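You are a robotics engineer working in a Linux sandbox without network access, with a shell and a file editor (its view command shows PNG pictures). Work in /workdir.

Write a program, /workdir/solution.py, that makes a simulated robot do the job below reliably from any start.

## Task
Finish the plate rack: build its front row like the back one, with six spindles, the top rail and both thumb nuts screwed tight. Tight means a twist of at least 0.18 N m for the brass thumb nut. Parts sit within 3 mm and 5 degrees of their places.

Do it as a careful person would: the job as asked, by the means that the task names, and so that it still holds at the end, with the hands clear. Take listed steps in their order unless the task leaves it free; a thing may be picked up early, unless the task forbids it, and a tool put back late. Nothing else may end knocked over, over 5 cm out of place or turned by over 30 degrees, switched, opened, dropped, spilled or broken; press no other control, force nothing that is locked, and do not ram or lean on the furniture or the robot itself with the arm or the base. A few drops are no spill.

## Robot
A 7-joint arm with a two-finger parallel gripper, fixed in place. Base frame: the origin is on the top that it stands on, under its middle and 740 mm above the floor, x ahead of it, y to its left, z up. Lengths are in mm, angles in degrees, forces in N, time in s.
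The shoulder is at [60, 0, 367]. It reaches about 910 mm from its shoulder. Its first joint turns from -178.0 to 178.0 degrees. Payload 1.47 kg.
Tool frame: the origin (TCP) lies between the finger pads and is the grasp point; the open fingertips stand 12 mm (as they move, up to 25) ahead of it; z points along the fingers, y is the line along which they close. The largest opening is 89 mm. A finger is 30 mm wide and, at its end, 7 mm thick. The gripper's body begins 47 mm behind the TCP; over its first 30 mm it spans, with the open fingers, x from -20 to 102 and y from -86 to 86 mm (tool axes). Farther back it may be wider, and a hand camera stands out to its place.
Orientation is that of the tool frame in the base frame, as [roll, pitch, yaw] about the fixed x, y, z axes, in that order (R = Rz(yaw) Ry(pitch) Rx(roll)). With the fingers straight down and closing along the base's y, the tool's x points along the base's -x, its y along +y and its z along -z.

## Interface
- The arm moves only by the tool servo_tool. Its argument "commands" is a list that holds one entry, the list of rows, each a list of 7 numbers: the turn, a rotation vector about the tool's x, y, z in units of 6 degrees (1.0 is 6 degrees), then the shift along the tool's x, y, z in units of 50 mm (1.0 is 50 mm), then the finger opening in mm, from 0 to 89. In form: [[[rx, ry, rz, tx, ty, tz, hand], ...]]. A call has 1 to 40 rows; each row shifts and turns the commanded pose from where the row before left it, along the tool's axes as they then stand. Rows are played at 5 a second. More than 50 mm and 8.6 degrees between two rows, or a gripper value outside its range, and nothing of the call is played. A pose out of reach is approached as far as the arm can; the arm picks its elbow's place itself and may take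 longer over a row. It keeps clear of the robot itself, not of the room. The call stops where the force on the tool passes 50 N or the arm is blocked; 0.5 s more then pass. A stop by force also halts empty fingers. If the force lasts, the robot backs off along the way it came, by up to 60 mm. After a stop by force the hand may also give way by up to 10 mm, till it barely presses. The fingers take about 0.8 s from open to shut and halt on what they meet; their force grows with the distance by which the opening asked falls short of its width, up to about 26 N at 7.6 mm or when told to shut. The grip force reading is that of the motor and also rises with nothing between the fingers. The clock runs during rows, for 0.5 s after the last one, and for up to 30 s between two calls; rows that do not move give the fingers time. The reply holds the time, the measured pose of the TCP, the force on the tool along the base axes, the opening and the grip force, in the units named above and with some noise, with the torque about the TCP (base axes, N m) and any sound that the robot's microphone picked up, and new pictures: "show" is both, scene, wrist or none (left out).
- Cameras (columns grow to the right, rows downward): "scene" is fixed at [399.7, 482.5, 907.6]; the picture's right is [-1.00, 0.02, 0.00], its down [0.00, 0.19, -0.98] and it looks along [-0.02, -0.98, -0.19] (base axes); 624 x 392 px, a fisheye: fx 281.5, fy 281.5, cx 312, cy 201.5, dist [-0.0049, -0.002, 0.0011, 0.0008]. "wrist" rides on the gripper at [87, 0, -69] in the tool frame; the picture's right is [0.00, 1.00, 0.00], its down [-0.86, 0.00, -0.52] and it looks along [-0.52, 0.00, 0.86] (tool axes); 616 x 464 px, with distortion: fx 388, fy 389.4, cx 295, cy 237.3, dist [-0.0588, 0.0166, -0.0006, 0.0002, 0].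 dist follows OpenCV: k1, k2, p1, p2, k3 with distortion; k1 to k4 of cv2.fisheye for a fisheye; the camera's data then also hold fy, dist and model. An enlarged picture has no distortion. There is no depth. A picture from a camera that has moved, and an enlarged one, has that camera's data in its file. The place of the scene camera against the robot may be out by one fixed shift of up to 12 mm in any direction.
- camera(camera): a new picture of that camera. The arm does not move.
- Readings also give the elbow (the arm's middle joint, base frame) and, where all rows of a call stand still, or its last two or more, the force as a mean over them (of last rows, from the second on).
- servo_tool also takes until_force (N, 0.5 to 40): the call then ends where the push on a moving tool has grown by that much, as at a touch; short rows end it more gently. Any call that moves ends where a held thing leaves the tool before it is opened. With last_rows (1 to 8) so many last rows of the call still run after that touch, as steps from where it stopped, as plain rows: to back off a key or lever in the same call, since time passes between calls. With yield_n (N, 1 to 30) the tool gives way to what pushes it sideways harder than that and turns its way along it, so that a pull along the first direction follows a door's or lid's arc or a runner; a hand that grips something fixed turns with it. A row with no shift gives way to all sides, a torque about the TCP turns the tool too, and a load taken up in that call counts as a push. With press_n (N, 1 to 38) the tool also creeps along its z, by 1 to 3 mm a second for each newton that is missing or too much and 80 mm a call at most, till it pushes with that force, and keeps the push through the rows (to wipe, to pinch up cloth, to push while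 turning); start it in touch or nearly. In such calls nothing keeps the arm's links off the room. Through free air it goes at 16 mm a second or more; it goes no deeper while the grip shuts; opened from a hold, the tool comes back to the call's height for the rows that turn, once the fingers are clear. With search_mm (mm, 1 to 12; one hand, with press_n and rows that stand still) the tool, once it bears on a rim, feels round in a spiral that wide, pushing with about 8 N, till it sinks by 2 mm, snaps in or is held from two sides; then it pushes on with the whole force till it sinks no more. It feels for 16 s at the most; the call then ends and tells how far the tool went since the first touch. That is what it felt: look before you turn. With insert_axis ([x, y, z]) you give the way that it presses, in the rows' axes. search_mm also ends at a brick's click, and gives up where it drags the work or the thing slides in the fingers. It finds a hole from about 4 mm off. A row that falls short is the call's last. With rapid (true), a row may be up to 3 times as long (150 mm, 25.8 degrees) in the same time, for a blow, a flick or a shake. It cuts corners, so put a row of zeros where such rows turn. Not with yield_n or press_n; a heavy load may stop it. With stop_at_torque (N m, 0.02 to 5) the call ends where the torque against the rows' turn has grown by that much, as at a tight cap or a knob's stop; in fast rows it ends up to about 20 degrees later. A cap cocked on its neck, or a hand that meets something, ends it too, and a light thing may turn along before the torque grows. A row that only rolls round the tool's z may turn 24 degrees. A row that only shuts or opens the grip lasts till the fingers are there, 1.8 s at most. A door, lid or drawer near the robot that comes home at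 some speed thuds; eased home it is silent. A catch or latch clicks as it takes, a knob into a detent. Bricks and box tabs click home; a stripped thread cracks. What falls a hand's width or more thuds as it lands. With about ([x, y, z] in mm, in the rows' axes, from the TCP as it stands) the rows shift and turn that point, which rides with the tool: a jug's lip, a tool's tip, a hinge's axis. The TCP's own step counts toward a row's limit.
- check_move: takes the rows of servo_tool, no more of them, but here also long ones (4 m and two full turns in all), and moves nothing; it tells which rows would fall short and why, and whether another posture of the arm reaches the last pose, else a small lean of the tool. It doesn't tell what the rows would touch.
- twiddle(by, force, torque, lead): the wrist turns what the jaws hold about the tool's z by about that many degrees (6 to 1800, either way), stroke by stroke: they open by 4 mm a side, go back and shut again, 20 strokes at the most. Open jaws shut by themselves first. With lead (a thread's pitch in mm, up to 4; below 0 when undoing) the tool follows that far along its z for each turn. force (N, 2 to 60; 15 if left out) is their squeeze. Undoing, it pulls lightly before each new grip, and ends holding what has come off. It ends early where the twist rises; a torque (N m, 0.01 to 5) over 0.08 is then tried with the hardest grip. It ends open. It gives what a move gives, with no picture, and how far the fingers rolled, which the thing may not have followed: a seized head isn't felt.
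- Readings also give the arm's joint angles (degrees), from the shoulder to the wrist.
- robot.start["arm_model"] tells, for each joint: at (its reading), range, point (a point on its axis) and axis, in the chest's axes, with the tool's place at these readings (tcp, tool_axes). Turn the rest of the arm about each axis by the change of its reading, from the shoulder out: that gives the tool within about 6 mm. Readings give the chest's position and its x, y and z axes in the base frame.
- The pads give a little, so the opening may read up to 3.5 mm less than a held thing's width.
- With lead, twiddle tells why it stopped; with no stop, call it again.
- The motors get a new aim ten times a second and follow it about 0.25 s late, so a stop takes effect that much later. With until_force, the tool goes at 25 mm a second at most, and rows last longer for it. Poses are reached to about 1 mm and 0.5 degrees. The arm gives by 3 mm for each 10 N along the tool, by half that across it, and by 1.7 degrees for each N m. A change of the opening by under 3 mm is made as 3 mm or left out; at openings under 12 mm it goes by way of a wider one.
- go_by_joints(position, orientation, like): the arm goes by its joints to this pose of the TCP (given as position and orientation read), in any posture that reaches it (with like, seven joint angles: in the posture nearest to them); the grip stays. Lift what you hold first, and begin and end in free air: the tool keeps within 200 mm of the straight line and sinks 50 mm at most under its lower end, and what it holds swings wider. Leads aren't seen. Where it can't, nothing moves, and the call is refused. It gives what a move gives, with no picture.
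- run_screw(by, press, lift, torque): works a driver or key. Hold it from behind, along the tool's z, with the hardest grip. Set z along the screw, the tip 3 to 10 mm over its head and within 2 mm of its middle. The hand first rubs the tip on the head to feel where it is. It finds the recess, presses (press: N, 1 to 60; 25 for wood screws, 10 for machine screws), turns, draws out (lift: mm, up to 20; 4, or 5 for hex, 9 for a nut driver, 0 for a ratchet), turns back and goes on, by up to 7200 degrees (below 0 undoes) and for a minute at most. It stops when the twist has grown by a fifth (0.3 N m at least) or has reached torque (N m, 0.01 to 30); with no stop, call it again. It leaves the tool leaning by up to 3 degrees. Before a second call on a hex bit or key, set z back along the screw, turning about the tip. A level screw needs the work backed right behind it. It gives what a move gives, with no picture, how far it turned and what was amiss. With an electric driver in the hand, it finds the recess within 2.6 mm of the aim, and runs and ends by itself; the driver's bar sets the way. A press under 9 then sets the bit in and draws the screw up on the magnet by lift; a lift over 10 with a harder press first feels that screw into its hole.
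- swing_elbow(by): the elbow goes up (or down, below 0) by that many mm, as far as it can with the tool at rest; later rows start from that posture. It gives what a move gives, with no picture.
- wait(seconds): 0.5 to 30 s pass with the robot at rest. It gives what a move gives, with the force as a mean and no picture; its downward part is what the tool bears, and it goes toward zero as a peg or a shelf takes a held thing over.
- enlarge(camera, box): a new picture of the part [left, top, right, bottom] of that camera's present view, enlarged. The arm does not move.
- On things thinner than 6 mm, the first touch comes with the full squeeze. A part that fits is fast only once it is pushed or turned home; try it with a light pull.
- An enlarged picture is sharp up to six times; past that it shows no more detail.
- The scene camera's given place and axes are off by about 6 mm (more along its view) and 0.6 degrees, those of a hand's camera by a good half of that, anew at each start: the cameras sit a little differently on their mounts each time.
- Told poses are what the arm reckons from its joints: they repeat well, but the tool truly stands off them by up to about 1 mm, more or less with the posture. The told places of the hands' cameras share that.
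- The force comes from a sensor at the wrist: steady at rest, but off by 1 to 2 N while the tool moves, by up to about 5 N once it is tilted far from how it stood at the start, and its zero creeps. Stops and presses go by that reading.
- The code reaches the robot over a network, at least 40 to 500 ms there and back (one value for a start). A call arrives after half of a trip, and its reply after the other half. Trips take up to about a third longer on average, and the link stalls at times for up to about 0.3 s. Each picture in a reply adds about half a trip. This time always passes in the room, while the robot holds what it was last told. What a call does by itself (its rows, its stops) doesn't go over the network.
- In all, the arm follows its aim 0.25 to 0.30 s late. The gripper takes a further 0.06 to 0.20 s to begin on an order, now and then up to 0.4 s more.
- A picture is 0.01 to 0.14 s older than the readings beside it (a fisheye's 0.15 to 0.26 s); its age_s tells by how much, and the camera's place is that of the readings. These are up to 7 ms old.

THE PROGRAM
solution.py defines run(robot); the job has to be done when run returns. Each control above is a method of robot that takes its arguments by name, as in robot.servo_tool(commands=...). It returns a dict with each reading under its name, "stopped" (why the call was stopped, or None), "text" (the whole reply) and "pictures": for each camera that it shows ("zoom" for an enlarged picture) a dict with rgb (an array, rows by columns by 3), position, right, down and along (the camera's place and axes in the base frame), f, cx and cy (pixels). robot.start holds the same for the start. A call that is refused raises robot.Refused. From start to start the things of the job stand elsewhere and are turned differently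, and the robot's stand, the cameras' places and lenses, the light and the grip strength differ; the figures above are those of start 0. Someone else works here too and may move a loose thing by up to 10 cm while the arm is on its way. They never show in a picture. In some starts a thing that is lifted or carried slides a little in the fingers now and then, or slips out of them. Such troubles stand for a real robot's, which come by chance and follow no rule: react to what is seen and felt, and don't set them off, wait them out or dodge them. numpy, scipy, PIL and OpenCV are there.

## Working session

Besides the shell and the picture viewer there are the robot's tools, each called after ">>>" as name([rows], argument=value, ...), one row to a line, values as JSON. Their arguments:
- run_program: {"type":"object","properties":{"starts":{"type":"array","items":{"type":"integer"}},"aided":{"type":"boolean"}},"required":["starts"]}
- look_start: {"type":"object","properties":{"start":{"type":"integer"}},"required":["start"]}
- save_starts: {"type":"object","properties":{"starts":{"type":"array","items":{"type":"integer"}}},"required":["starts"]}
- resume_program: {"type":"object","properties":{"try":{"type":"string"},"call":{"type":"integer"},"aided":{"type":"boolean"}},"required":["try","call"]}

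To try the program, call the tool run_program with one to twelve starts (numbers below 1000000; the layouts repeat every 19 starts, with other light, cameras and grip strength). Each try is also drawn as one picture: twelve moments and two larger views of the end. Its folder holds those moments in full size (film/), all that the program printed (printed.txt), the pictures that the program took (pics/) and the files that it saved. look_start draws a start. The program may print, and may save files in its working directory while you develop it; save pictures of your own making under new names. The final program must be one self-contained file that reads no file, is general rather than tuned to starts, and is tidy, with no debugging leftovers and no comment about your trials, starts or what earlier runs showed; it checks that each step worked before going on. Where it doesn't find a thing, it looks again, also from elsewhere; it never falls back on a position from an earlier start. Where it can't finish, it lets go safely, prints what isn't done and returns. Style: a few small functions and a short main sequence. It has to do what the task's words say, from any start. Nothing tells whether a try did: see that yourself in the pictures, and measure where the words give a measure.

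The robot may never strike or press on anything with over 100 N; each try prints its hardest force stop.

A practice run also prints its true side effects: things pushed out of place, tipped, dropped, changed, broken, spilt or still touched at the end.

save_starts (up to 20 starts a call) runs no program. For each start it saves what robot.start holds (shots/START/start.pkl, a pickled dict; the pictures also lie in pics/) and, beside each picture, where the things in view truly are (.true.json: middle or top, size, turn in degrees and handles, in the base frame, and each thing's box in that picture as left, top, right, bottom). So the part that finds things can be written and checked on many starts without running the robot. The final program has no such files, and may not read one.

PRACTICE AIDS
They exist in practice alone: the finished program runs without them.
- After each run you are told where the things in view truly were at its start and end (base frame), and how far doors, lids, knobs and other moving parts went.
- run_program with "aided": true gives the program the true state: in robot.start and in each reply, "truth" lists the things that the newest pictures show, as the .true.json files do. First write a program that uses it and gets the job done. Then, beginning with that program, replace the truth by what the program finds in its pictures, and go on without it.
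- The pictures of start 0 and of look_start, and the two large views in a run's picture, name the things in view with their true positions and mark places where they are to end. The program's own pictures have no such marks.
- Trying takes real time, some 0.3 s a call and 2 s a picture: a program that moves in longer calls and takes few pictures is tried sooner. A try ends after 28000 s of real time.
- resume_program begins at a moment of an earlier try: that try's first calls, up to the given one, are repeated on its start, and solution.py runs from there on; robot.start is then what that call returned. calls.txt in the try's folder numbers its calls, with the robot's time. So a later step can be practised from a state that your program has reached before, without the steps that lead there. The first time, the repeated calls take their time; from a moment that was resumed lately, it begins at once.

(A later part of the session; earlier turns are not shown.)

>>> run_program(starts=[147,151,152,153,154,155,156,157,158,159,160,170], aided=true)

```text
start 147: the program ran to its end; ended at 966 s after 368 calls; force stops 0; side effects: none; picture: runs/046_start147/film.png
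truly, at the start (base frame, mm): plate rack middle [467.0, -317.0, 111.0], turned -179.0 degrees; maple spindle middle [707.0, -240.0, 100.0], turned -179.0 degrees; maple spindle middle [707.0, -310.0, 100.0], turned -179.0 degrees; maple spindle middle [708.0, -379.0, 100.0], turned -179.0 degrees; maple spindle middle [227.0, -245.0, 100.0], turned -179.0 degrees; maple spindle middle [227.0, -315.0, 100.0], turned -179.0 degrees; maple spindle middle [228.0, -385.0, 100.0], turned -179.0 degrees; walnut top rail middle [466.0, -162.0, 33.0], turned -179.0 degrees; brass thumb nut middle [724.0, -155.0, 22.0], turned -76.0 degrees; brass thumb nut middle [226.0, -170.0, 22.0], turned -179.0 degrees; plate rack kit board middle [467.0, -282.0, 19.0], turned -179.0 degrees
truly, at the end (base frame, mm): plate rack middle [467.0, -318.0, 111.0], turned -179.0 degrees; maple spindle middle [529.0, -256.0, 104.0], turned 151.0 degrees; maple spindle middle [487.0, -257.0, 104.0], turned 151.0 degrees; maple spindle middle [571.0, -256.0, 104.0], turned -87.0 degrees; maple spindle middle [403.0, -258.0, 104.0], turned -164.0 degrees; maple spindle middle [445.0, -258.0, 104.0], turned -167.0 degrees; maple spindle middle [361.0, -259.0, 104.0], turned -165.0 degrees; walnut top rail middle [466.0, -257.0, 183.0], turned -179.0 degrees; brass thumb nut middle [613.0, -255.0, 200.0], turned -105.0 degrees; brass thumb nut middle [319.0, -260.0, 200.0], turned -148.0 degrees; plate rack kit board middle [467.0, -282.0, 19.0], turned -179.0 degrees
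The front row is built and both thumb nuts are tight.
end 368 965.3

start 151: the program ran to its end; ended at 1017 s after 499 calls; force stops 0; side effects: none; picture: runs/046_start151/film.png
truly, at the start (base frame, mm): plate rack middle [344.0, 158.0, 111.0], turned -89.0 degrees; maple spindle middle [267.0, 397.0, 100.0], turned -89.0 degrees; maple spindle middle [337.0, 398.0, 100.0], turned -89.0 degrees; maple spindle middle [407.0, 399.0, 100.0], turned -89.0 degrees; maple spindle middle [271.0, -83.0, 100.0], turned -89.0 degrees; maple spindle middle [341.0, -82.0, 100.0], turned -89.0 degrees; maple spindle middle [411.0, -81.0, 100.0], turned -89.0 degrees; walnut top rail middle [189.0, 157.0, 33.0], turned -89.0 degrees; brass thumb nut middle [198.0, 412.0, 22.0], turned 54.0 degrees; brass thumb nut middle [196.0, -83.0, 22.0], turned -89.0 degrees; plate rack kit board middle [309.0, 158.0, 19.0], turned -89.0 degrees; cup hinge middle [520.0, 535.0, 22.0], turned -95.0 degrees; cup hinge middle [570.0, 533.0, 22.0], turned -88.0 degrees; cup hinge middle [517.0, 608.0, 22.0], turned -92.0 degrees; cup hinge middle [622.0, 537.0, 22.0], turned -87.0 degrees; cup hinge middle [569.0, 611.0, 22.0], turned -89.0 degrees
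truly, at the end (base frame, mm): plate rack middle [347.0, 156.0, 111.0], turned -88.0 degrees; maple spindle middle [285.0, 217.0, 104.0], turned -103.0 degrees; maple spindle middle [286.0, 175.0, 104.0], turned -102.0 degrees; maple spindle middle [283.0, 259.0, 104.0], turned -88.0 degrees; maple spindle middle [289.0, 91.0, 104.0], turned -46.0 degrees; maple spindle middle [288.0, 133.0, 104.0], turned -45.0 degrees; maple spindle middle [290.0, 49.0, 104.0], turned -29.0 degrees; walnut top rail middle [286.0, 154.0, 183.0], turned -88.0 degrees; brass thumb nut middle [282.0, 301.0, 200.0], turned 22.0 degrees; brass thumb nut middle [292.0, 7.0, 200.0], turned -76.0 degrees; plate rack kit board middle [309.0, 158.0, 19.0], turned -89.0 degrees
Trouble: the fingers met something on their way to the top rail.
Trouble: the fingers met something on their way to the top rail.
Trouble: the fingers met something on their way to the top rail.
The front row is built and both thumb nuts are tight.
end 499 1017.1

start 152: the program ran to its end; ended at 924 s after 391 calls; force stops 0; side effects: none; picture: runs/046_start152/film.png
truly, at the start (base frame, mm): plate rack middle [574.0, 78.0, 231.0], turned 90.0 degrees; maple spindle middle [648.0, -163.0, 220.0], turned 90.0 degrees; maple spindle middle [578.0, -162.0, 220.0], turned 90.0 degrees; maple spindle middle [508.0, -162.0, 220.0], turned 90.0 degrees; maple spindle middle [650.0, 317.0, 220.0], turned 90.0 degrees; maple spindle middle [580.0, 318.0, 220.0], turned 90.0 degrees; maple spindle middle [510.0, 318.0, 220.0], turned 90.0 degrees; walnut top rail middle [729.0, 77.0, 153.0], turned 90.0 degrees; brass thumb nut middle [723.0, -163.0, 142.0], turned 90.0 degrees; brass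 thumb nut middle [725.0, 317.0, 142.0], turned 90.0 degrees; plate rack kit board middle [609.0, 77.0, 139.0], turned 90.0 degrees
truly, at the end (base frame, mm): plate rack middle [574.0, 78.0, 231.0], turned 90.0 degrees; maple spindle middle [634.0, 14.0, 224.0], turned 135.0 degrees; maple spindle middle [634.0, 56.0, 224.0], turned 135.0 degrees; maple spindle middle [634.0, -28.0, 224.0], turned 75.0 degrees; maple spindle middle [634.0, 140.0, 224.0], turned 89.0 degrees; maple spindle middle [634.0, 98.0, 224.0], turned 89.0 degrees; maple spindle middle [634.0, 182.0, 224.0], turned 89.0 degrees; walnut top rail middle [634.0, 77.0, 303.0], turned 90.0 degrees; brass thumb nut middle [633.0, -70.0, 320.0], turned 88.0 degrees; brass thumb nut middle [635.0, 224.0, 320.0], turned 72.0 degrees; plate rack kit board middle [609.0, 77.0, 139.0], turned 90.0 degrees
Trouble: the spindle does not sit in its place.
The front row is built and both thumb nuts are tight.
end 391 923.5

start 153: the program ran to its end; ended at 817 s after 385 calls; force stops 0; side effects: none; picture: runs/046_start153/film.png
truly, at the start (base frame, mm): plate rack middle [562.0, 87.0, 231.0], turned 91.0 degrees; maple spindle middle [639.0, -152.0, 220.0], turned 91.0 degrees; maple spindle middle [569.0, -152.0, 220.0], turned 91.0 degrees; maple spindle middle [499.0, -153.0, 220.0], turned 91.0 degrees; maple spindle middle [635.0, 328.0, 220.0], turned 91.0 degrees; maple spindle middle [565.0, 327.0, 220.0], turned 91.0 degrees; maple spindle middle [495.0, 327.0, 220.0], turned 91.0 degrees; walnut top rail middle [717.0, 89.0, 153.0], turned 91.0 degrees; brass thumb nut middle [714.0, -151.0, 142.0], turned 91.0 degrees; brass thumb nut middle [710.0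, 329.0, 142.0], turned 91.0 degrees; plate rack kit board middle [597.0, 88.0, 139.0], turned 91.0 degrees
truly, at the end (base frame, mm): plate rack middle [562.0, 88.0, 231.0], turned 91.0 degrees; maple spindle middle [622.0, 25.0, 224.0], turned 75.0 degrees; maple spindle middle [622.0, 67.0, 224.0], turned 134.0 degrees; maple spindle middle [623.0, -17.0, 224.0], turned 76.0 degrees; maple spindle middle [621.0, 151.0, 224.0], turned 90.0 degrees; maple spindle middle [621.0, 109.0, 224.0], turned 28.0 degrees; maple spindle middle [621.0, 193.0, 224.0], turned 90.0 degrees; walnut top rail middle [622.0, 89.0, 303.0], turned 91.0 degrees; brass thumb nut middle [623.0, -59.0, 320.0], turned 72.0 degrees; brass thumb nut middle [620.0, 235.0, 320.0], turned 73.0 degrees; plate rack kit board middle [597.0, 88.0, 139.0], turned 91.0 degrees
The front row is built and both thumb nuts are tight.
end 385 816.3

start 154: the program ran to its end; ended at 859 s after 366 calls; force stops 0; side effects: none; picture: runs/046_start154/film.png
truly, at the start (base frame, mm): plate rack middle [358.0, 155.0, 111.0], turned -92.0 degrees; maple spindle middle [292.0, 398.0, 100.0], turned -92.0 degrees; maple spindle middle [362.0, 395.0, 100.0], turned -92.0 degrees; maple spindle middle [432.0, 393.0, 100.0], turned -92.0 degrees; maple spindle middle [275.0, -82.0, 100.0], turned -92.0 degrees; maple spindle middle [344.0, -84.0, 100.0], turned -92.0 degrees; maple spindle middle [414.0, -87.0, 100.0], turned -92.0 degrees; walnut top rail middle [203.0, 161.0, 33.0], turned -92.0 degrees; brass thumb nut middle [217.0, 401.0, 22.0], turned -92.0 degrees; brass thumb nut middle [200.0, -79.0, 22.0], turned -92.0 degrees; plate rack kit board middle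 [323.0, 157.0, 19.0], turned -92.0 degrees
truly, at the end (base frame, mm): plate rack middle [358.0, 155.0, 111.0], turned -92.0 degrees; maple spindle middle [300.0, 220.0, 104.0], turned -107.0 degrees; maple spindle middle [299.0, 178.0, 104.0], turned -106.0 degrees; maple spindle middle [302.0, 262.0, 104.0], turned -92.0 degrees; maple spindle middle [296.0, 94.0, 104.0], turned -47.0 degrees; maple spindle middle [297.0, 136.0, 104.0], turned -48.0 degrees; maple spindle middle [295.0, 52.0, 104.0], turned -35.0 degrees; walnut top rail middle [298.0, 157.0, 183.0], turned -92.0 degrees; brass thumb nut middle [303.0, 304.0, 200.0], turned -109.0 degrees; brass thumb nut middle [293.0, 10.0, 200.0], turned -60.0 degrees; plate rack kit board middle [323.0, 157.0, 19.0], turned -92.0 degrees
The front row is built and both thumb nuts are tight.
end 366 858.9

start 155: the program ran to its end; ended at 837 s after 385 calls; force stops 0; side effects: none; picture: runs/046_start155/film.png
truly, at the start (base frame, mm): plate rack middle [350.0, 427.0, 111.0], turned -93.0 degrees; maple spindle middle [289.0, 670.0, 100.0], turned -93.0 degrees; maple spindle middle [359.0, 667.0, 100.0], turned -93.0 degrees; maple spindle middle [428.0, 663.0, 100.0], turned -93.0 degrees; maple spindle middle [262.0, 191.0, 100.0], turned -93.0 degrees; maple spindle middle [332.0, 187.0, 100.0], turned -93.0 degrees; maple spindle middle [402.0, 183.0, 100.0], turned -93.0 degrees; walnut top rail middle [196.0, 435.0, 33.0], turned -93.0 degrees; brass thumb nut middle [214.0, 674.0, 22.0], turned -93.0 degrees; brass thumb nut middle [188.0, 195.0, 22.0], turned -93.0 degrees; plate rack kit board middle [316.0, 429.0, 19.0], turned -93.0 degrees
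truly, at the end (base frame, mm): plate rack middle [350.0, 426.0, 111.0], turned -93.0 degrees; maple spindle middle [294.0, 493.0, 104.0], turned -126.0 degrees; maple spindle middle [291.0, 451.0, 104.0], turned -124.0 degrees; maple spindle middle [296.0, 534.0, 104.0], turned -121.0 degrees; maple spindle middle [287.0, 367.0, 104.0], turned -93.0 degrees; maple spindle middle [289.0, 409.0, 104.0], turned -93.0 degrees; maple spindle middle [285.0, 325.0, 104.0], turned -79.0 degrees; walnut top rail middle [291.0, 430.0, 183.0], turned -93.0 degrees; brass thumb nut middle [299.0, 576.0, 200.0], turned -111.0 degrees; brass thumb nut middle [282.0, 283.0, 200.0], turned -60.0 degrees; plate rack kit board middle [316.0, 429.0, 19.0], turned -93.0 degrees
The front row is built and both thumb nuts are tight.
end 385 836.8

start 156: the program ran to its end; ended at 843 s after 398 calls; force stops 0; side effects: none; picture: runs/046_start156/film.png
truly, at the start (base frame, mm): plate rack middle [583.0, 180.0, 231.0], turned 91.0 degrees; maple spindle middle [661.0, -59.0, 220.0], turned 91.0 degrees; maple spindle middle [591.0, -60.0, 220.0], turned 91.0 degrees; maple spindle middle [521.0, -61.0, 220.0], turned 91.0 degrees; maple spindle middle [655.0, 421.0, 220.0], turned 91.0 degrees; maple spindle middle [585.0, 420.0, 220.0], turned 91.0 degrees; maple spindle middle [515.0, 419.0, 220.0], turned 91.0 degrees; walnut top rail middle [738.0, 182.0, 153.0], turned 91.0 degrees; brass thumb nut middle [736.0, -58.0, 142.0], turned 91.0 degrees; brass thumb nut middle [730.0, 422.0, 142.0], turned 91.0 degrees; plate rack kit board middle [618.0, 180.0, 139.0], turned 91.0 degrees
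truly, at the end (base frame, mm): plate rack middle [583.0, 180.0, 231.0], turned 91.0 degrees; maple spindle middle [643.0, 117.0, 224.0], turned 121.0 degrees; maple spindle middle [643.0, 159.0, 224.0], turned 121.0 degrees; maple spindle middle [644.0, 75.0, 224.0], turned 75.0 degrees; maple spindle middle [642.0, 243.0, 224.0], turned 91.0 degrees; maple spindle middle [642.0, 201.0, 224.0], turned 76.0 degrees; maple spindle middle [641.0, 285.0, 224.0], turned 76.0 degrees; walnut top rail middle [642.0, 180.0, 303.0], turned 91.0 degrees; brass thumb nut middle [644.0, 33.0, 320.0], turned 88.0 degrees; brass thumb nut middle [641.0, 327.0, 320.0], turned 86.0 degrees; plate rack kit board middle [618.0, 180.0, 139.0], turned 91.0 degrees
The front row is built and both thumb nuts are tight.
end 398 842.3

start 157: the program ran to its end; ended at 4905 s after 3339 calls; force stops 0; side effects: none; picture: runs/046_start157/film.png
truly, at the start (base frame, mm): plate rack middle [401.0, -331.0, 111.0], turned 180.0 degrees; maple spindle middle [641.0, -257.0, 100.0], turned 180.0 degrees; maple spindle middle [641.0, -327.0, 100.0], turned 180.0 degrees; maple spindle middle [641.0, -397.0, 100.0], turned 180.0 degrees; maple spindle middle [161.0, -255.0, 100.0], turned 180.0 degrees; maple spindle middle [161.0, -325.0, 100.0], turned 180.0 degrees; maple spindle middle [161.0, -395.0, 100.0], turned 180.0 degrees; walnut top rail middle [401.0, -176.0, 33.0], turned 180.0 degrees; brass thumb nut middle [641.0, -182.0, 22.0], turned 180.0 degrees; brass thumb nut middle [161.0, -180.0, 22.0], turned 180.0 degrees; plate rack kit board middle [401.0, -296.0, 19.0], turned 180.0 degrees
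truly, at the end (base frame, mm): plate rack middle [401.0, -331.0, 111.0], turned 180.0 degrees; maple spindle middle [522.0, -339.0, 42.0], turned -74.0 degrees; maple spindle middle [422.0, -271.0, 104.0], turned 166.0 degrees; maple spindle middle [464.0, -271.0, 104.0], turned 150.0 degrees; maple spindle middle [380.0, -271.0, 104.0], turned -150.0 degrees; maple spindle middle [506.0, -271.0, 104.0], turned -148.0 degrees; maple spindle middle [338.0, -271.0, 104.0], turned -150.0 degrees; walnut top rail middle [401.0, -176.0, 33.0], turned 180.0 degrees; brass thumb nut middle [641.0, -182.0, 22.0], turned 180.0 degrees; brass thumb nut middle [161.0, -180.0, 22.0], turned 180.0 degrees; plate rack kit board middle [401.0, -296.0, 19.0], turned 180.0 degrees; cup hinge middle [785.0, -570.0, 22.0], turned 175.0 degrees
Trouble: the fingers are empty.
Trouble: the spindle was not found.
Trouble: the spindle was not found.
Trouble: the spindle was not found.
Trouble: the spindle was not found.
Trouble: the spindle was not found.
Trouble: the spindle was not found.
Trouble: the spindle was not found.
Trouble: the spindle was not found.
Trouble: the spindle was not found.
Trouble: the spindle was not found.
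Trouble: the spindle was not found.
Trouble: the spindle was not found.
Trouble: the spindle was not found.
Stopped, because 6 attempts failed. Not done: spindle 6, checking the spindles, the top rail, putting on the first nut, tightening the first nut, putting on the second nut, tightening the second nut.
end 3339 4904.9

start 158: the program ran to its end; ended at 814 s after 370 calls; force stops 0; side effects: none; picture: runs/046_start158/film.png
truly, at the start (base frame, mm): plate rack middle [350.0, 406.0, 111.0], turned -90.0 degrees; maple spindle middle [277.0, 646.0, 100.0], turned -90.0 degrees; maple spindle middle [347.0, 646.0, 100.0], turned -90.0 degrees; maple spindle middle [417.0, 646.0, 100.0], turned -90.0 degrees; maple spindle middle [274.0, 166.0, 100.0], turned -90.0 degrees; maple spindle middle [344.0, 166.0, 100.0], turned -90.0 degrees; maple spindle middle [414.0, 166.0, 100.0], turned -90.0 degrees; walnut top rail middle [195.0, 407.0, 33.0], turned -90.0 degrees; brass thumb nut middle [202.0, 647.0, 22.0], turned -90.0 degrees; brass thumb nut middle [199.0, 167.0, 22.0], turned -90.0 degrees; plate rack kit board middle [315.0, 406.0, 19.0], turned -90.0 degrees
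truly, at the end (base frame, mm): plate rack middle [350.0, 406.0, 111.0], turned -90.0 degrees; maple spindle middle [290.0, 469.0, 104.0], turned -120.0 degrees; maple spindle middle [290.0, 427.0, 104.0], turned -120.0 degrees; maple spindle middle [290.0, 511.0, 104.0], turned -105.0 degrees; maple spindle middle [290.0, 343.0, 104.0], turned -90.0 degrees; maple spindle middle [290.0, 385.0, 104.0], turned -75.0 degrees; maple spindle middle [290.0, 301.0, 104.0], turned -75.0 degrees; walnut top rail middle [290.0, 406.0, 183.0], turned -90.0 degrees; brass thumb nut middle [290.0, 553.0, 200.0], turned -111.0 degrees; brass thumb nut middle [290.0, 259.0, 200.0], turned -78.0 degrees; plate rack kit board middle [315.0, 406.0, 19.0], turned -90.0 degrees
The front row is built and both thumb nuts are tight.
end 370 813.9

start 159: the program ran to its end; ended at 1037 s after 384 calls; force stops 0; side effects: none; picture: runs/046_start159/film.png
truly, at the start (base frame, mm): plate rack middle [360.0, 366.0, 111.0], turned -87.0 degrees; maple spindle middle [273.0, 601.0, 100.0], turned -87.0 degrees; maple spindle middle [342.0, 605.0, 100.0], turned -87.0 degrees; maple spindle middle [412.0, 609.0, 100.0], turned -87.0 degrees; maple spindle middle [297.0, 122.0, 100.0], turned -87.0 degrees; maple spindle middle [367.0, 126.0, 100.0], turned -87.0 degrees; maple spindle middle [437.0, 129.0, 100.0], turned -87.0 degrees; walnut top rail middle [205.0, 358.0, 33.0], turned -87.0 degrees; brass thumb nut middle [198.0, 598.0, 22.0], turned -87.0 degrees; brass thumb nut middle [222.0, 118.0, 22.0], turned -87.0 degrees
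truly, at the end (base frame, mm): plate rack middle [359.0, 365.0, 111.0], turned -87.0 degrees; maple spindle middle [296.0, 425.0, 104.0], turned -117.0 degrees; maple spindle middle [298.0, 383.0, 104.0], turned -101.0 degrees; maple spindle middle [294.0, 467.0, 104.0], turned -101.0 degrees; maple spindle middle [302.0, 299.0, 104.0], turned -73.0 degrees; maple spindle middle [300.0, 341.0, 104.0], turned -57.0 degrees; maple spindle middle [305.0, 257.0, 104.0], turned -56.0 degrees; walnut top rail middle [299.0, 362.0, 183.0], turned -87.0 degrees; brass thumb nut middle [292.0, 509.0, 200.0], turned -108.0 degrees; brass thumb nut middle [307.0, 215.0, 200.0], turned -77.0 degrees; plate rack kit board middle [325.0, 364.0, 19.0], turned -87.0 degrees
The front row is built and both thumb nuts are tight.
end 384 1036.1

start 160: the program ran to its end; ended at 1977 s after 1246 calls; force stops 0; side effects: none; picture: runs/046_start160/film.png
truly, at the start (base frame, mm): plate rack middle [350.0, 112.0, 111.0], turned -89.0 degrees; maple spindle middle [272.0, 351.0, 100.0], turned -89.0 degrees; maple spindle middle [342.0, 352.0, 100.0], turned -89.0 degrees; maple spindle middle [412.0, 353.0, 100.0], turned -89.0 degrees; maple spindle middle [279.0, -129.0, 100.0], turned -89.0 degrees; maple spindle middle [349.0, -128.0, 100.0], turned -89.0 degrees; maple spindle middle [419.0, -127.0, 100.0], turned -89.0 degrees; walnut top rail middle [195.0, 109.0, 33.0], turned -89.0 degrees; brass thumb nut middle [182.0, 330.0, 22.0], turned -5.0 degrees; brass thumb nut middle [204.0, -131.0, 22.0], turned -89.0 degrees; plate rack kit board middle [315.0, 111.0, 19.0], turned -89.0 degrees
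truly, at the end (base frame, mm): plate rack middle [325.0, 106.0, 119.0], turned -95.0 degrees; maple spindle middle [270.0, 173.0, 109.0], turned -125.0 degrees; maple spindle middle [267.0, 132.0, 111.0], turned -103.0 degrees; maple spindle middle [274.0, 215.0, 107.0], turned -96.0 degrees; maple spindle middle [260.0, 48.0, 116.0], turned -36.0 degrees; maple spindle middle [264.0, 90.0, 114.0], turned -36.0 degrees; maple spindle middle [256.0, 6.0, 118.0], turned -36.0 degrees; walnut top rail middle [265.0, 114.0, 191.0], turned -95.0 degrees; brass thumb nut middle [278.0, 262.0, 201.0], turned -59.0 degrees; plate rack kit board middle [315.0, 111.0, 19.0], turned -89.0 degrees
Trouble: the fingers are empty.
Trouble: the fingers met something on their way to the thumb nut.
Trouble: the thumb nut was not found.
Trouble: the thumb nut was not found.
Trouble: the thumb nut was not found.
Trouble: the thumb nut was not found.
Stopped, because 6 attempts failed. Not done: putting on the second nut, tightening the second nut.
end 1246 1976.5

start 170: the program ran to its end; ended at 2079 s after 1143 calls; force stops 0; side effects: none; picture: runs/046_start170/film.png
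truly, at the start (base frame, mm): plate rack middle [344.0, 158.0, 111.0], turned -89.0 degrees; maple spindle middle [266.0, 398.0, 100.0], turned -89.0 degrees; maple spindle middle [336.0, 398.0, 100.0], turned -89.0 degrees; maple spindle middle [406.0, 399.0, 100.0], turned -89.0 degrees; maple spindle middle [271.0, -82.0, 100.0], turned -89.0 degrees; maple spindle middle [341.0, -82.0, 100.0], turned -89.0 degrees; maple spindle middle [411.0, -81.0, 100.0], turned -89.0 degrees; walnut top rail middle [189.0, 157.0, 33.0], turned -89.0 degrees; brass thumb nut middle [198.0, 412.0, 22.0], turned 54.0 degrees; brass thumb nut middle [196.0, -83.0, 22.0], turned -89.0 degrees; plate rack kit board middle [309.0, 158.0, 19.0], turned -89.0 degrees
truly, at the end (base frame, mm): plate rack middle [343.0, 158.0, 111.0], turned -89.0 degrees; maple spindle middle [282.0, 221.0, 104.0], turned -104.0 degrees; maple spindle middle [283.0, 178.0, 104.0], turned -102.0 degrees; maple spindle middle [282.0, 263.0, 104.0], turned -89.0 degrees; maple spindle middle [284.0, 95.0, 104.0], turned -44.0 degrees; maple spindle middle [283.0, 137.0, 104.0], turned -45.0 degrees; maple spindle middle [284.0, 53.0, 104.0], turned -30.0 degrees; walnut top rail middle [283.0, 157.0, 183.0], turned -89.0 degrees; brass thumb nut middle [281.0, 305.0, 200.0], turned 38.0 degrees; brass thumb nut middle [205.0, 14.0, 22.0], turned -94.0 degrees; plate rack kit board middle [309.0, 158.0, 19.0], turned -89.0 degrees
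Trouble: the fingers are empty.
Trouble: the fingers are empty.
Trouble: the thumb nut was not found.
Trouble: the thumb nut was not found.
Trouble: the fallen thumb nut is out of reach.
Trouble: the thumb nut was not found.
Stopped, because 6 attempts failed. Not done: putting on the second nut, tightening the second nut.
end 1143 2078.6
```

```bash
cd /workdir; grep -E "TROUBLE|SLID|HOLE|regrasp|fallen|search|heard|!" runs/046_start157/log.txt | head -24 | cut -c1-230; echo; echo == 160; awk -F'[][ ]' '$2>330' runs/046_start160/log.txt | grep -v twiddle | head -32 | cut -c1-260
```

```text
[32 52s] HOLE free
[66 94s] HOLE free
[84 117s]   ! servo_tool ['play', 'move', 'carry_spindle'] stopped in row 6: the held thing left the tool; the commanded pose is now the measured one {} [591.6, -328.6, 207.2] 0.0 
[84 117s] TROUBLE the fingers are empty [-191.   -2.  194.] [('spindle', [-157.0, 25.0, 71.0], -25, 38), ('rail', [-0.0, -154.0, 19.0], 0, 0), ('nut', [-240.0, -149.0, 8.0], 0, 0), ('nut', [240.0, -149.0, 8.0], 0, 0)]
[104 141s] HOLE free
[120 162s] search spindle [-191.   -2.    0.] 4 [[-121.0, 8.0, 29.0], [-121.0, 8.0, 29.0], [-121.0, 8.0, 29.0], [-121.0, 8.0, 29.0]]
[133 180s] fallen spindle 0.35 0.06 tilt 89.6 true-seen [ 1.3 -0.  -0.7] tilt 90
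[146 201s] search spindle [-220.  -50.    0.] 4 [[-121.0, 8.0, 28.0], [-121.0, 8.0, 30.0], [-122.0, 8.0, 28.0], [-121.0, 8.0, 28.0]]
[160 221s] search spindle [220. -50.   0.] 4 [[259.0, 84.0, 107.0]]
[172 239s] fallen spindle 0.33 0.12 tilt 25.6 true-seen [24.9 24.9 -9.2] tilt 0
[187 262s] search spindle [  0. -50.   0.] 4 [[-120.0, 8.0, 28.0], [-120.0, 8.0, 28.0], [-120.0, 8.0, 28.0], [-120.0, 8.0, 28.0]]
[203 285s] search spindle [-220. -230.    0.] 4 [[-121.0, 6.0, 34.0]]
[217 304s] search spindle [ 220. -230.    0.] 4 []
[232 325s] search spindle [   0. -230.    0.] 4 [[-29.0, -155.0, 102.0], [-29.0, -155.0, 103.0]]
[248 347s] fallen spindle 0.2 0.17 tilt 88.2 true-seen [   1.7 -101.2   -8. ] tilt 0
[261 368s] search spindle [-220.  110.    0.] 4 [[-121.0, 8.0, 29.0], [-121.0, 8.0, 29.0], [-121.0, 9.0, 29.0], [-121.0, 9.0, 29.0]]
[277 391s] fallen spindle 0.23 0.1 tilt 59.5 true-seen [-23.6  -9.3 -19.8] tilt 90
[293 414s] search spindle [220. 110.   0.] 4 []
[308 437s] search spindle [  0. 110.   0.] 4 [[-121.0, 8.0, 27.0], [-121.0, 8.0, 26.0], [-129.0, 7.0, 59.0]]
[321 456s] fallen spindle 0.27 0.07 tilt 64.0 true-seen [ -8.1   1.6 -36.2] tilt 90
[321 456s] TROUBLE the spindle was not found [-91.  60. 289.] [('spindle', [-122.0, 9.0, 28.0], 106, 90), ('rail', [-0.0, -154.0, 19.0], 0, 0), ('nut', [-240.0, -149.0, 8.0], 0, 0), ('nut', [240.0, -149.0, 8.0], 0, 0)]
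[339 483s] HOLE free
[380 534s] HOLE free
[393 550s] search spindle [-240.   65.    0.] 4 [[-124.0, 8.0, 27.0], [-123.0, 8.0, 27.0], [-122.0, 9.0, 29.0], [-124.0, 8.0, 27.0]]

== 160
[342 652s] recheck marks 6
[342 652s] recheck 6 0.02 [ 0.6 -0.3  0. ] [0.  0.  0.2]
[344 654s] option thumb nut 0 0.35 r 204.0 lean -24.0 roll 0.0 at [0. 0. 8.] span 242.0 [-11.  29.  -2.]
[347 660s] hover thumb nut 0.93 [-0.5 -0.   0. ]
[351 667s] TROUBLE the fingers are empty [ 243. -143.   31.] [('rail', [-0.0, -60.0, 169.0], 0, 0), ('nut', [-147.0, -60.0, 186.0], 35, 0), ('nut', [155.0, -119.0, 8.0], 0, 0)]
[355 676s] recheck marks 6
[355 676s] recheck 6 0.03 [-0.2 -0.2 -0. ] [ 0.  0. -0.]
[357 677s] recheck marks 6
[357 677s] recheck 6 0.02 [ 0.1  0.  -0. ] [ 0.  0. -0.]
[371 696s] search thumb nut [ 243. -143.    0.] 4 [[155.0, -118.0, 9.0], [158.0, -118.0, 17.0], [154.0, -118.0, 2.0], [151.0, -120.0, -5.0]]
[385 716s] fallen thumb nut 0.73 0.7 tilt 2.0 true-seen [-0.1  0.8  0.2] tilt 0
[387 720s] option thumb nut 0 3.69 r 185.0 lean -24.0 roll -0.0 at [-0.  0.  8.] span 206.0 [61. 24.  2.]
[389 722s] option thumb nut 0 3.69 r 185.0 lean -24.0 roll -0.0 at [-0.  0.  8.] span 206.0 [61. 24.  2.]
[393 728s] hover thumb nut 0.96 [-0.6  0.2  0. ]
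[395 732s] touched 6.660459771270823
[395 732s] TROUBLE the fingers met something on their way to the thumb nut [ 166. -118.   38.] [('rail', [-0.0, -60.0, 169.0], 0, 0), ('nut', [-147.0, -60.0, 186.0], 35, 0), ('nut', [156.0, -118.0, 8.0], 0, 0)]
[398 740s] recheck marks 0
[398 740s] recheck marks 5
[398 740s] recheck 5 0.39 [ -0.1 -24.5   0. ] [ 0.  0. -6.]
[400 742s] recheck marks 6
[400 742s] recheck 6 0.53 [0.3 0.8 0. ] [0.  0.  0.2]
[413 758s] search thumb nut [165. -78.   0.] 4 [[145.0, 59.0, 196.0], [144.0, 58.0, 186.0]]
[428 780s] search thumb nut [-218.  -47.    0.] 4 [[-148.0, 58.0, 196.0], [-145.0, -60.0, 186.0], [-145.0, 60.0, 186.0], [-149.0, -61.0, 196.0]]
[442 799s] search thumb nut [220.  -5.   0.] 4 [[144.0, 59.0, 196.0], [-66.0, 180.0, 17.0], [138.0, 60.0, 186.0], [-65.0, 177.0, 9.0]]
[456 819s] fallen thumb nut 0.07 0.07 tilt 33.9 true-seen [-226.9  102.5  167.8] tilt 3
[469 839s] fallen thumb nut 0.25 0.25 tilt 87.7 true-seen [-311.1  329.7  -12.2] tilt 3
[482 861s] search thumb nut [  1. -26.   0.] 4 [[-147.0, -60.0, 186.0], [-147.0, 59.0, 186.0], [-146.0, 57.0, 196.0], [148.0, 60.0, 196.0]]
[494 879s] search thumb nut [-201. -226.    0.] 4 [[-148.0, -62.0, 196.0], [-146.0, -60.0, 186.0]]
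[510 902s] search thumb nut [ 237. -184.    0.] 4 []
[522 922s] search thumb nut [  18. -205.    0.] 4 []
[538 943s] search thumb nut [-233.  113.    0.] 4 [[-148.0, 61.0, 196.0], [-146.0, 59.0, 186.0], [-149.0, -57.0, 186.0], [-158.0, -56.0, 196.0]]
[551 961s] fallen thumb nut 0.3 0.1 tilt 108.8 true-seen [  -6.  -150.6  -37. ] tilt 3
```

```bash
cd /workdir; echo == 170; awk -F'[][ ]' '$2>320' runs/046_start170/log.txt | grep -v "twiddle\|recheck" | head -48 | cut -c1-230; echo == 151; grep -E "option top|hover top|touched|TROUBLE" runs/046_start151/log.txt | cut -c1-150
```

```text
== 170
[329 700s] option thumb nut 0 0.64 r 169.0 lean -24.0 roll -0.0 at [-0. -0.  8.] span 211.0 [-2. 25. -0.]
[332 707s] hover thumb nut 0.91 [-0.6 -0.5  0. ]
[340 721s]   ! servo_tool ['play', 'move', 'lift'] stopped in row 7: the held thing left the tool; the commanded pose is now the measured one {} [202.9, -87.5, 106.0] 0.0 
[340 721s] TROUBLE the fingers are empty [ 244. -144.   93.] [('rail', [1.0, -60.0, 170.0], 0, 0), ('nut', [-147.0, -60.0, 187.0], 127, 0), ('nut', [241.0, -152.0, 9.0], -1, 0)]
[359 750s] search thumb nut [ 244. -144.    0.] 4 [[240.0, -153.0, 9.0], [241.0, -151.0, 17.0], [238.0, -154.0, 2.0], [241.0, -150.0, 25.0]]
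[373 773s] fallen thumb nut 0.54 0.54 tilt 2.8 true-seen [-0.1 -0.5 -0.4] tilt 0
[375 778s] option thumb nut 0 0.63 r 169.0 lean -24.0 roll -0.0 at [-0.  0.  8.] span 210.0 [-1. 26. -0.]
[377 780s] option thumb nut 0 0.63 r 169.0 lean -24.0 roll -0.0 at [-0.  0.  8.] span 210.0 [-1. 26. -0.]
[381 788s] hover thumb nut 0.91 [ 0.7  0.5 -0. ]
[388 800s] TROUBLE the fingers are empty [ 245. -142.   32.] [('rail', [1.0, -60.0, 170.0], 0, 0), ('nut', [-147.0, -60.0, 187.0], 127, 0), ('nut', [143.0, -140.0, 9.0], -5, 0)]
[407 831s] search thumb nut [ 245. -141.    0.] 4 [[143.0, -140.0, 9.0], [146.0, -139.0, 17.0], [140.0, -141.0, 2.0], [139.0, -143.0, -5.0]]
[420 853s] fallen thumb nut 0.41 0.42 tilt 2.7 true-seen [-0.8  0.2 -0.3] tilt 0
[432 875s] fallen thumb nut 0.26 0.16 tilt 43.1 true-seen [ -3.9  11.1 -29.1] tilt 0
[446 900s] search thumb nut [-220.  -48.    0.] 4 [[-145.0, -58.0, 186.0], [-147.0, 60.0, 186.0], [-150.0, -58.0, 196.0], [-148.0, 59.0, 196.0]]
[460 923s] search thumb nut [220. -50.   0.] 4 [[144.0, -139.0, 9.0], [142.0, -142.0, 2.0], [145.0, -138.0, 17.0], [146.0, 60.0, 186.0]]
[473 945s] search thumb nut [ -0. -49.   0.] 4 [[147.0, 61.0, 186.0], [145.0, 61.0, 196.0], [-147.0, -59.0, 186.0], [-146.0, 59.0, 196.0]]
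[486 967s] search thumb nut [-221. -228.    0.] 4 [[-148.0, -60.0, 196.0], [-147.0, -60.0, 186.0]]
[499 989s] search thumb nut [ 219. -230.    0.] 4 [[142.0, -139.0, 9.0], [145.0, -141.0, 17.0], [141.0, -139.0, 2.0], [148.0, -141.0, 25.0]]
[512 1013s] search thumb nut [  -1. -229.    0.] 4 [[143.0, -140.0, 9.0], [140.0, -140.0, 17.0], [146.0, -138.0, 2.0], [-144.0, -58.0, 186.0]]
[525 1033s] search thumb nut [-219.  112.    0.] 4 [[-153.0, -57.0, 196.0], [-144.0, -60.0, 186.0], [-145.0, 61.0, 186.0], [-150.0, 63.0, 196.0]]
[539 1055s] fallen thumb nut 0.22 0.09 tilt 110.1 true-seen [ -42.5 -142.7   17.5] tilt 0
[554 1080s] search thumb nut [221. 110.   0.] 4 [[-50.0, 43.0, -5.0], [148.0, 60.0, 186.0], [-34.0, 49.0, 9.0], [-26.0, 50.0, 17.0]]
[570 1105s] fallen thumb nut 0.13 0.05 tilt 115.8 true-seen [-105.7   96.5  196. ] tilt 0
[586 1131s] fallen thumb nut 0.17 0.06 tilt 80.6 true-seen [-107.9  113.7  177.3] tilt 0
[602 1158s] search thumb nut [  1. 111.   0.] 4 [[-146.0, 62.0, 186.0], [-144.0, 62.0, 196.0], [147.0, 61.0, 186.0], [145.0, 62.0, 196.0]]
[616 1181s] fallen thumb nut 0.11 0.07 tilt 110.7 true-seen [ 93.1  41.  196.8] tilt 0
[629 1204s] fallen thumb nut 0.24 0.12 tilt 64.1 true-seen [ 87.4  42.8 167. ] tilt 0
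[629 1204s] TROUBLE the thumb nut was not found [-95. -81. 265.] [('rail', [1.0, -60.0, 170.0], 0, 0), ('nut', [-147.0, -60.0, 187.0], 127, 0), ('nut', [143.0, -140.0, 9.0], -5, 0)]
[648 1235s] search thumb nut [ 245. -142.    0.] 4 [[143.0, -140.0, 9.0], [145.0, -139.0, 17.0], [140.0, -142.0, 2.0], [139.0, -143.0, -5.0]]
[661 1257s] fallen thumb nut 0.47 0.46 tilt 3.2 true-seen [-0.6  0.3 -0.3] tilt 0
[673 1279s] fallen thumb nut 0.23 0.17 tilt 43.7 true-seen [ -3.9  11.  -27.8] tilt 0
[687 1305s] search thumb nut [-220.  -49.    0.] 4 [[-145.0, -59.0, 186.0], [-147.0, 60.0, 186.0], [-150.0, -59.0, 196.0], [-150.0, 58.0, 196.0]]
[701 1327s] search thumb nut [220. -51.   0.] 4 [[143.0, -140.0, 9.0], [145.0, -138.0, 17.0], [142.0, -143.0, 2.0], [146.0, 60.0, 186.0]]
[714 1349s] search thumb nut [ -0. -50.   0.] 4 [[145.0, 61.0, 196.0], [147.0, 61.0, 186.0], [-147.0, -59.0, 186.0], [-146.0, 59.0, 196.0]]
[726 1370s] search thumb nut [-221. -229.    0.] 4 [[-147.0, -60.0, 186.0], [-148.0, -62.0, 196.0]]
[739 1392s] search thumb nut [ 219. -231.    0.] 4 [[145.0, -141.0, 17.0], [142.0, -140.0, 9.0], [139.0, -139.0, 2.0], [148.0, -141.0, 25.0]]
[752 1416s] search thumb nut [  -1. -230.    0.] 4 [[143.0, -140.0, 9.0], [-144.0, -58.0, 186.0], [146.0, -139.0, 2.0], [140.0, -140.0, 17.0]]
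[765 1436s] search thumb nut [-220.  111.    0.] 4 [[-154.0, -58.0, 196.0], [-144.0, -61.0, 186.0], [-145.0, 61.0, 186.0], [-148.0, 62.0, 196.0]]
[778 1457s] fallen thumb nut 0.19 0.09 tilt 108.1 true-seen [ -40.7 -133.4    8.9] tilt 0
[794 1482s] search thumb nut [220. 109.   0.] 4 [[-50.0, 44.0, -5.0], [148.0, 59.0, 186.0], [-34.0, 50.0, 9.0], [-26.0, 51.0, 17.0]]
[810 1507s] fallen thumb nut 0.12 0.07 tilt 78.6 true-seen [-106.9   99.3  200.3] tilt 0
[826 1533s] fallen thumb nut 0.13 0.04 tilt 98.8 true-seen [-109.6  110.7  180.3] tilt 0
[842 1560s] search thumb nut [  0. 110.   0.] 4 [[-146.0, 61.0, 186.0], [-144.0, 60.0, 196.0], [147.0, 60.0, 186.0], [144.0, 62.0, 196.0]]
[856 1583s] fallen thumb nut 0.08 0.08 tilt 111.0 true-seen [ 90.3  38.7 184.3] tilt 0
[868 1604s] fallen thumb nut 0.02 0.02 tilt 31.3 true-seen [  97.7 -107.2  190. ] tilt 0
[868 1604s] TROUBLE the thumb nut was not found [-237.  -94.  246.] [('rail', [1.0, -60.0, 170.0], 0, 0), ('nut', [-147.0, -60.0, 187.0], 127, 0), ('nut', [143.0, -140.0, 9.0], -5, 0)]
[888 1636s] search thumb nut [ 245. -142.    0.] 4 [[143.0, -140.0, 9.0], [145.0, -139.0, 17.0], [140.0, -142.0, 2.0], [139.0, -143.0, -5.0]]
[902 1659s] fallen thumb nut 0.47 0.53 tilt 3.3 true-seen [-0.2 -0.2 -0.5] tilt 0
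== 151
[257 306s] option top rail 2 4.24 r 246.0 lean -24.0 roll -5.0 at [-42.  -0.   5.] span 282.0 [-13.  34. -18.]
[260 312s] hover top rail 0.8 [-0.8  0.1 -0. ]
[263 318s] touched 10.186657115796706
[263 318s] TROUBLE the fingers met something on their way to the top rail [ -52. -154.   48.] [('rail', [-1.0, -155.0, 20.0], 0, 0), ('nut', [-256.0, 
[295 367s] option top rail 0 3.12 r 245.0 lean -24.0 roll 0.0 at [-42.   0.  -1.] span 276.0 [-20.  32.  -7.]
[297 368s] option top rail 0 3.12 r 245.0 lean -24.0 roll 0.0 at [-42.   0.  -1.] span 276.0 [-20.  32.  -7.]
[300 375s] hover top rail 0.79 [-0.1 -0.  -0. ]
[302 379s] touched 21.589058345722748
[302 379s] TROUBLE the fingers met something on their way to the top rail [ -53. -155.   54.] [('rail', [-1.0, -155.0, 20.0], 0, 0), ('nut', [-256.0, 
[335 427s] option top rail 2 4.25 r 246.0 lean -24.0 roll -5.0 at [-42.  -0.   5.] span 281.0 [-13.  34. -18.]
[339 428s] option top rail 2 4.25 r 246.0 lean -24.0 roll -5.0 at [-42.  -0.   5.] span 281.0 [-13.  34. -18.]
[342 435s] hover top rail 0.78 [-0.3 -0.  -0. ]
[348 445s] touched 8.5579516532597
[348 445s] TROUBLE the fingers met something on their way to the top rail [ -53. -154.   47.] [('rail', [-2.0, -155.0, 20.0], 0, 0), ('nut', [-257.0, 
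[381 493s] option top rail 2 4.24 r 246.0 lean -24.0 roll -5.0 at [-42.  -0.   5.] span 281.0 [-13.  34. -18.]
[385 494s] option top rail 2 4.24 r 246.0 lean -24.0 roll -5.0 at [-42.  -0.   5.] span 281.0 [-13.  34. -18.]
[388 502s] hover top rail 0.8 [-0.4  0.2 -0. ]
```

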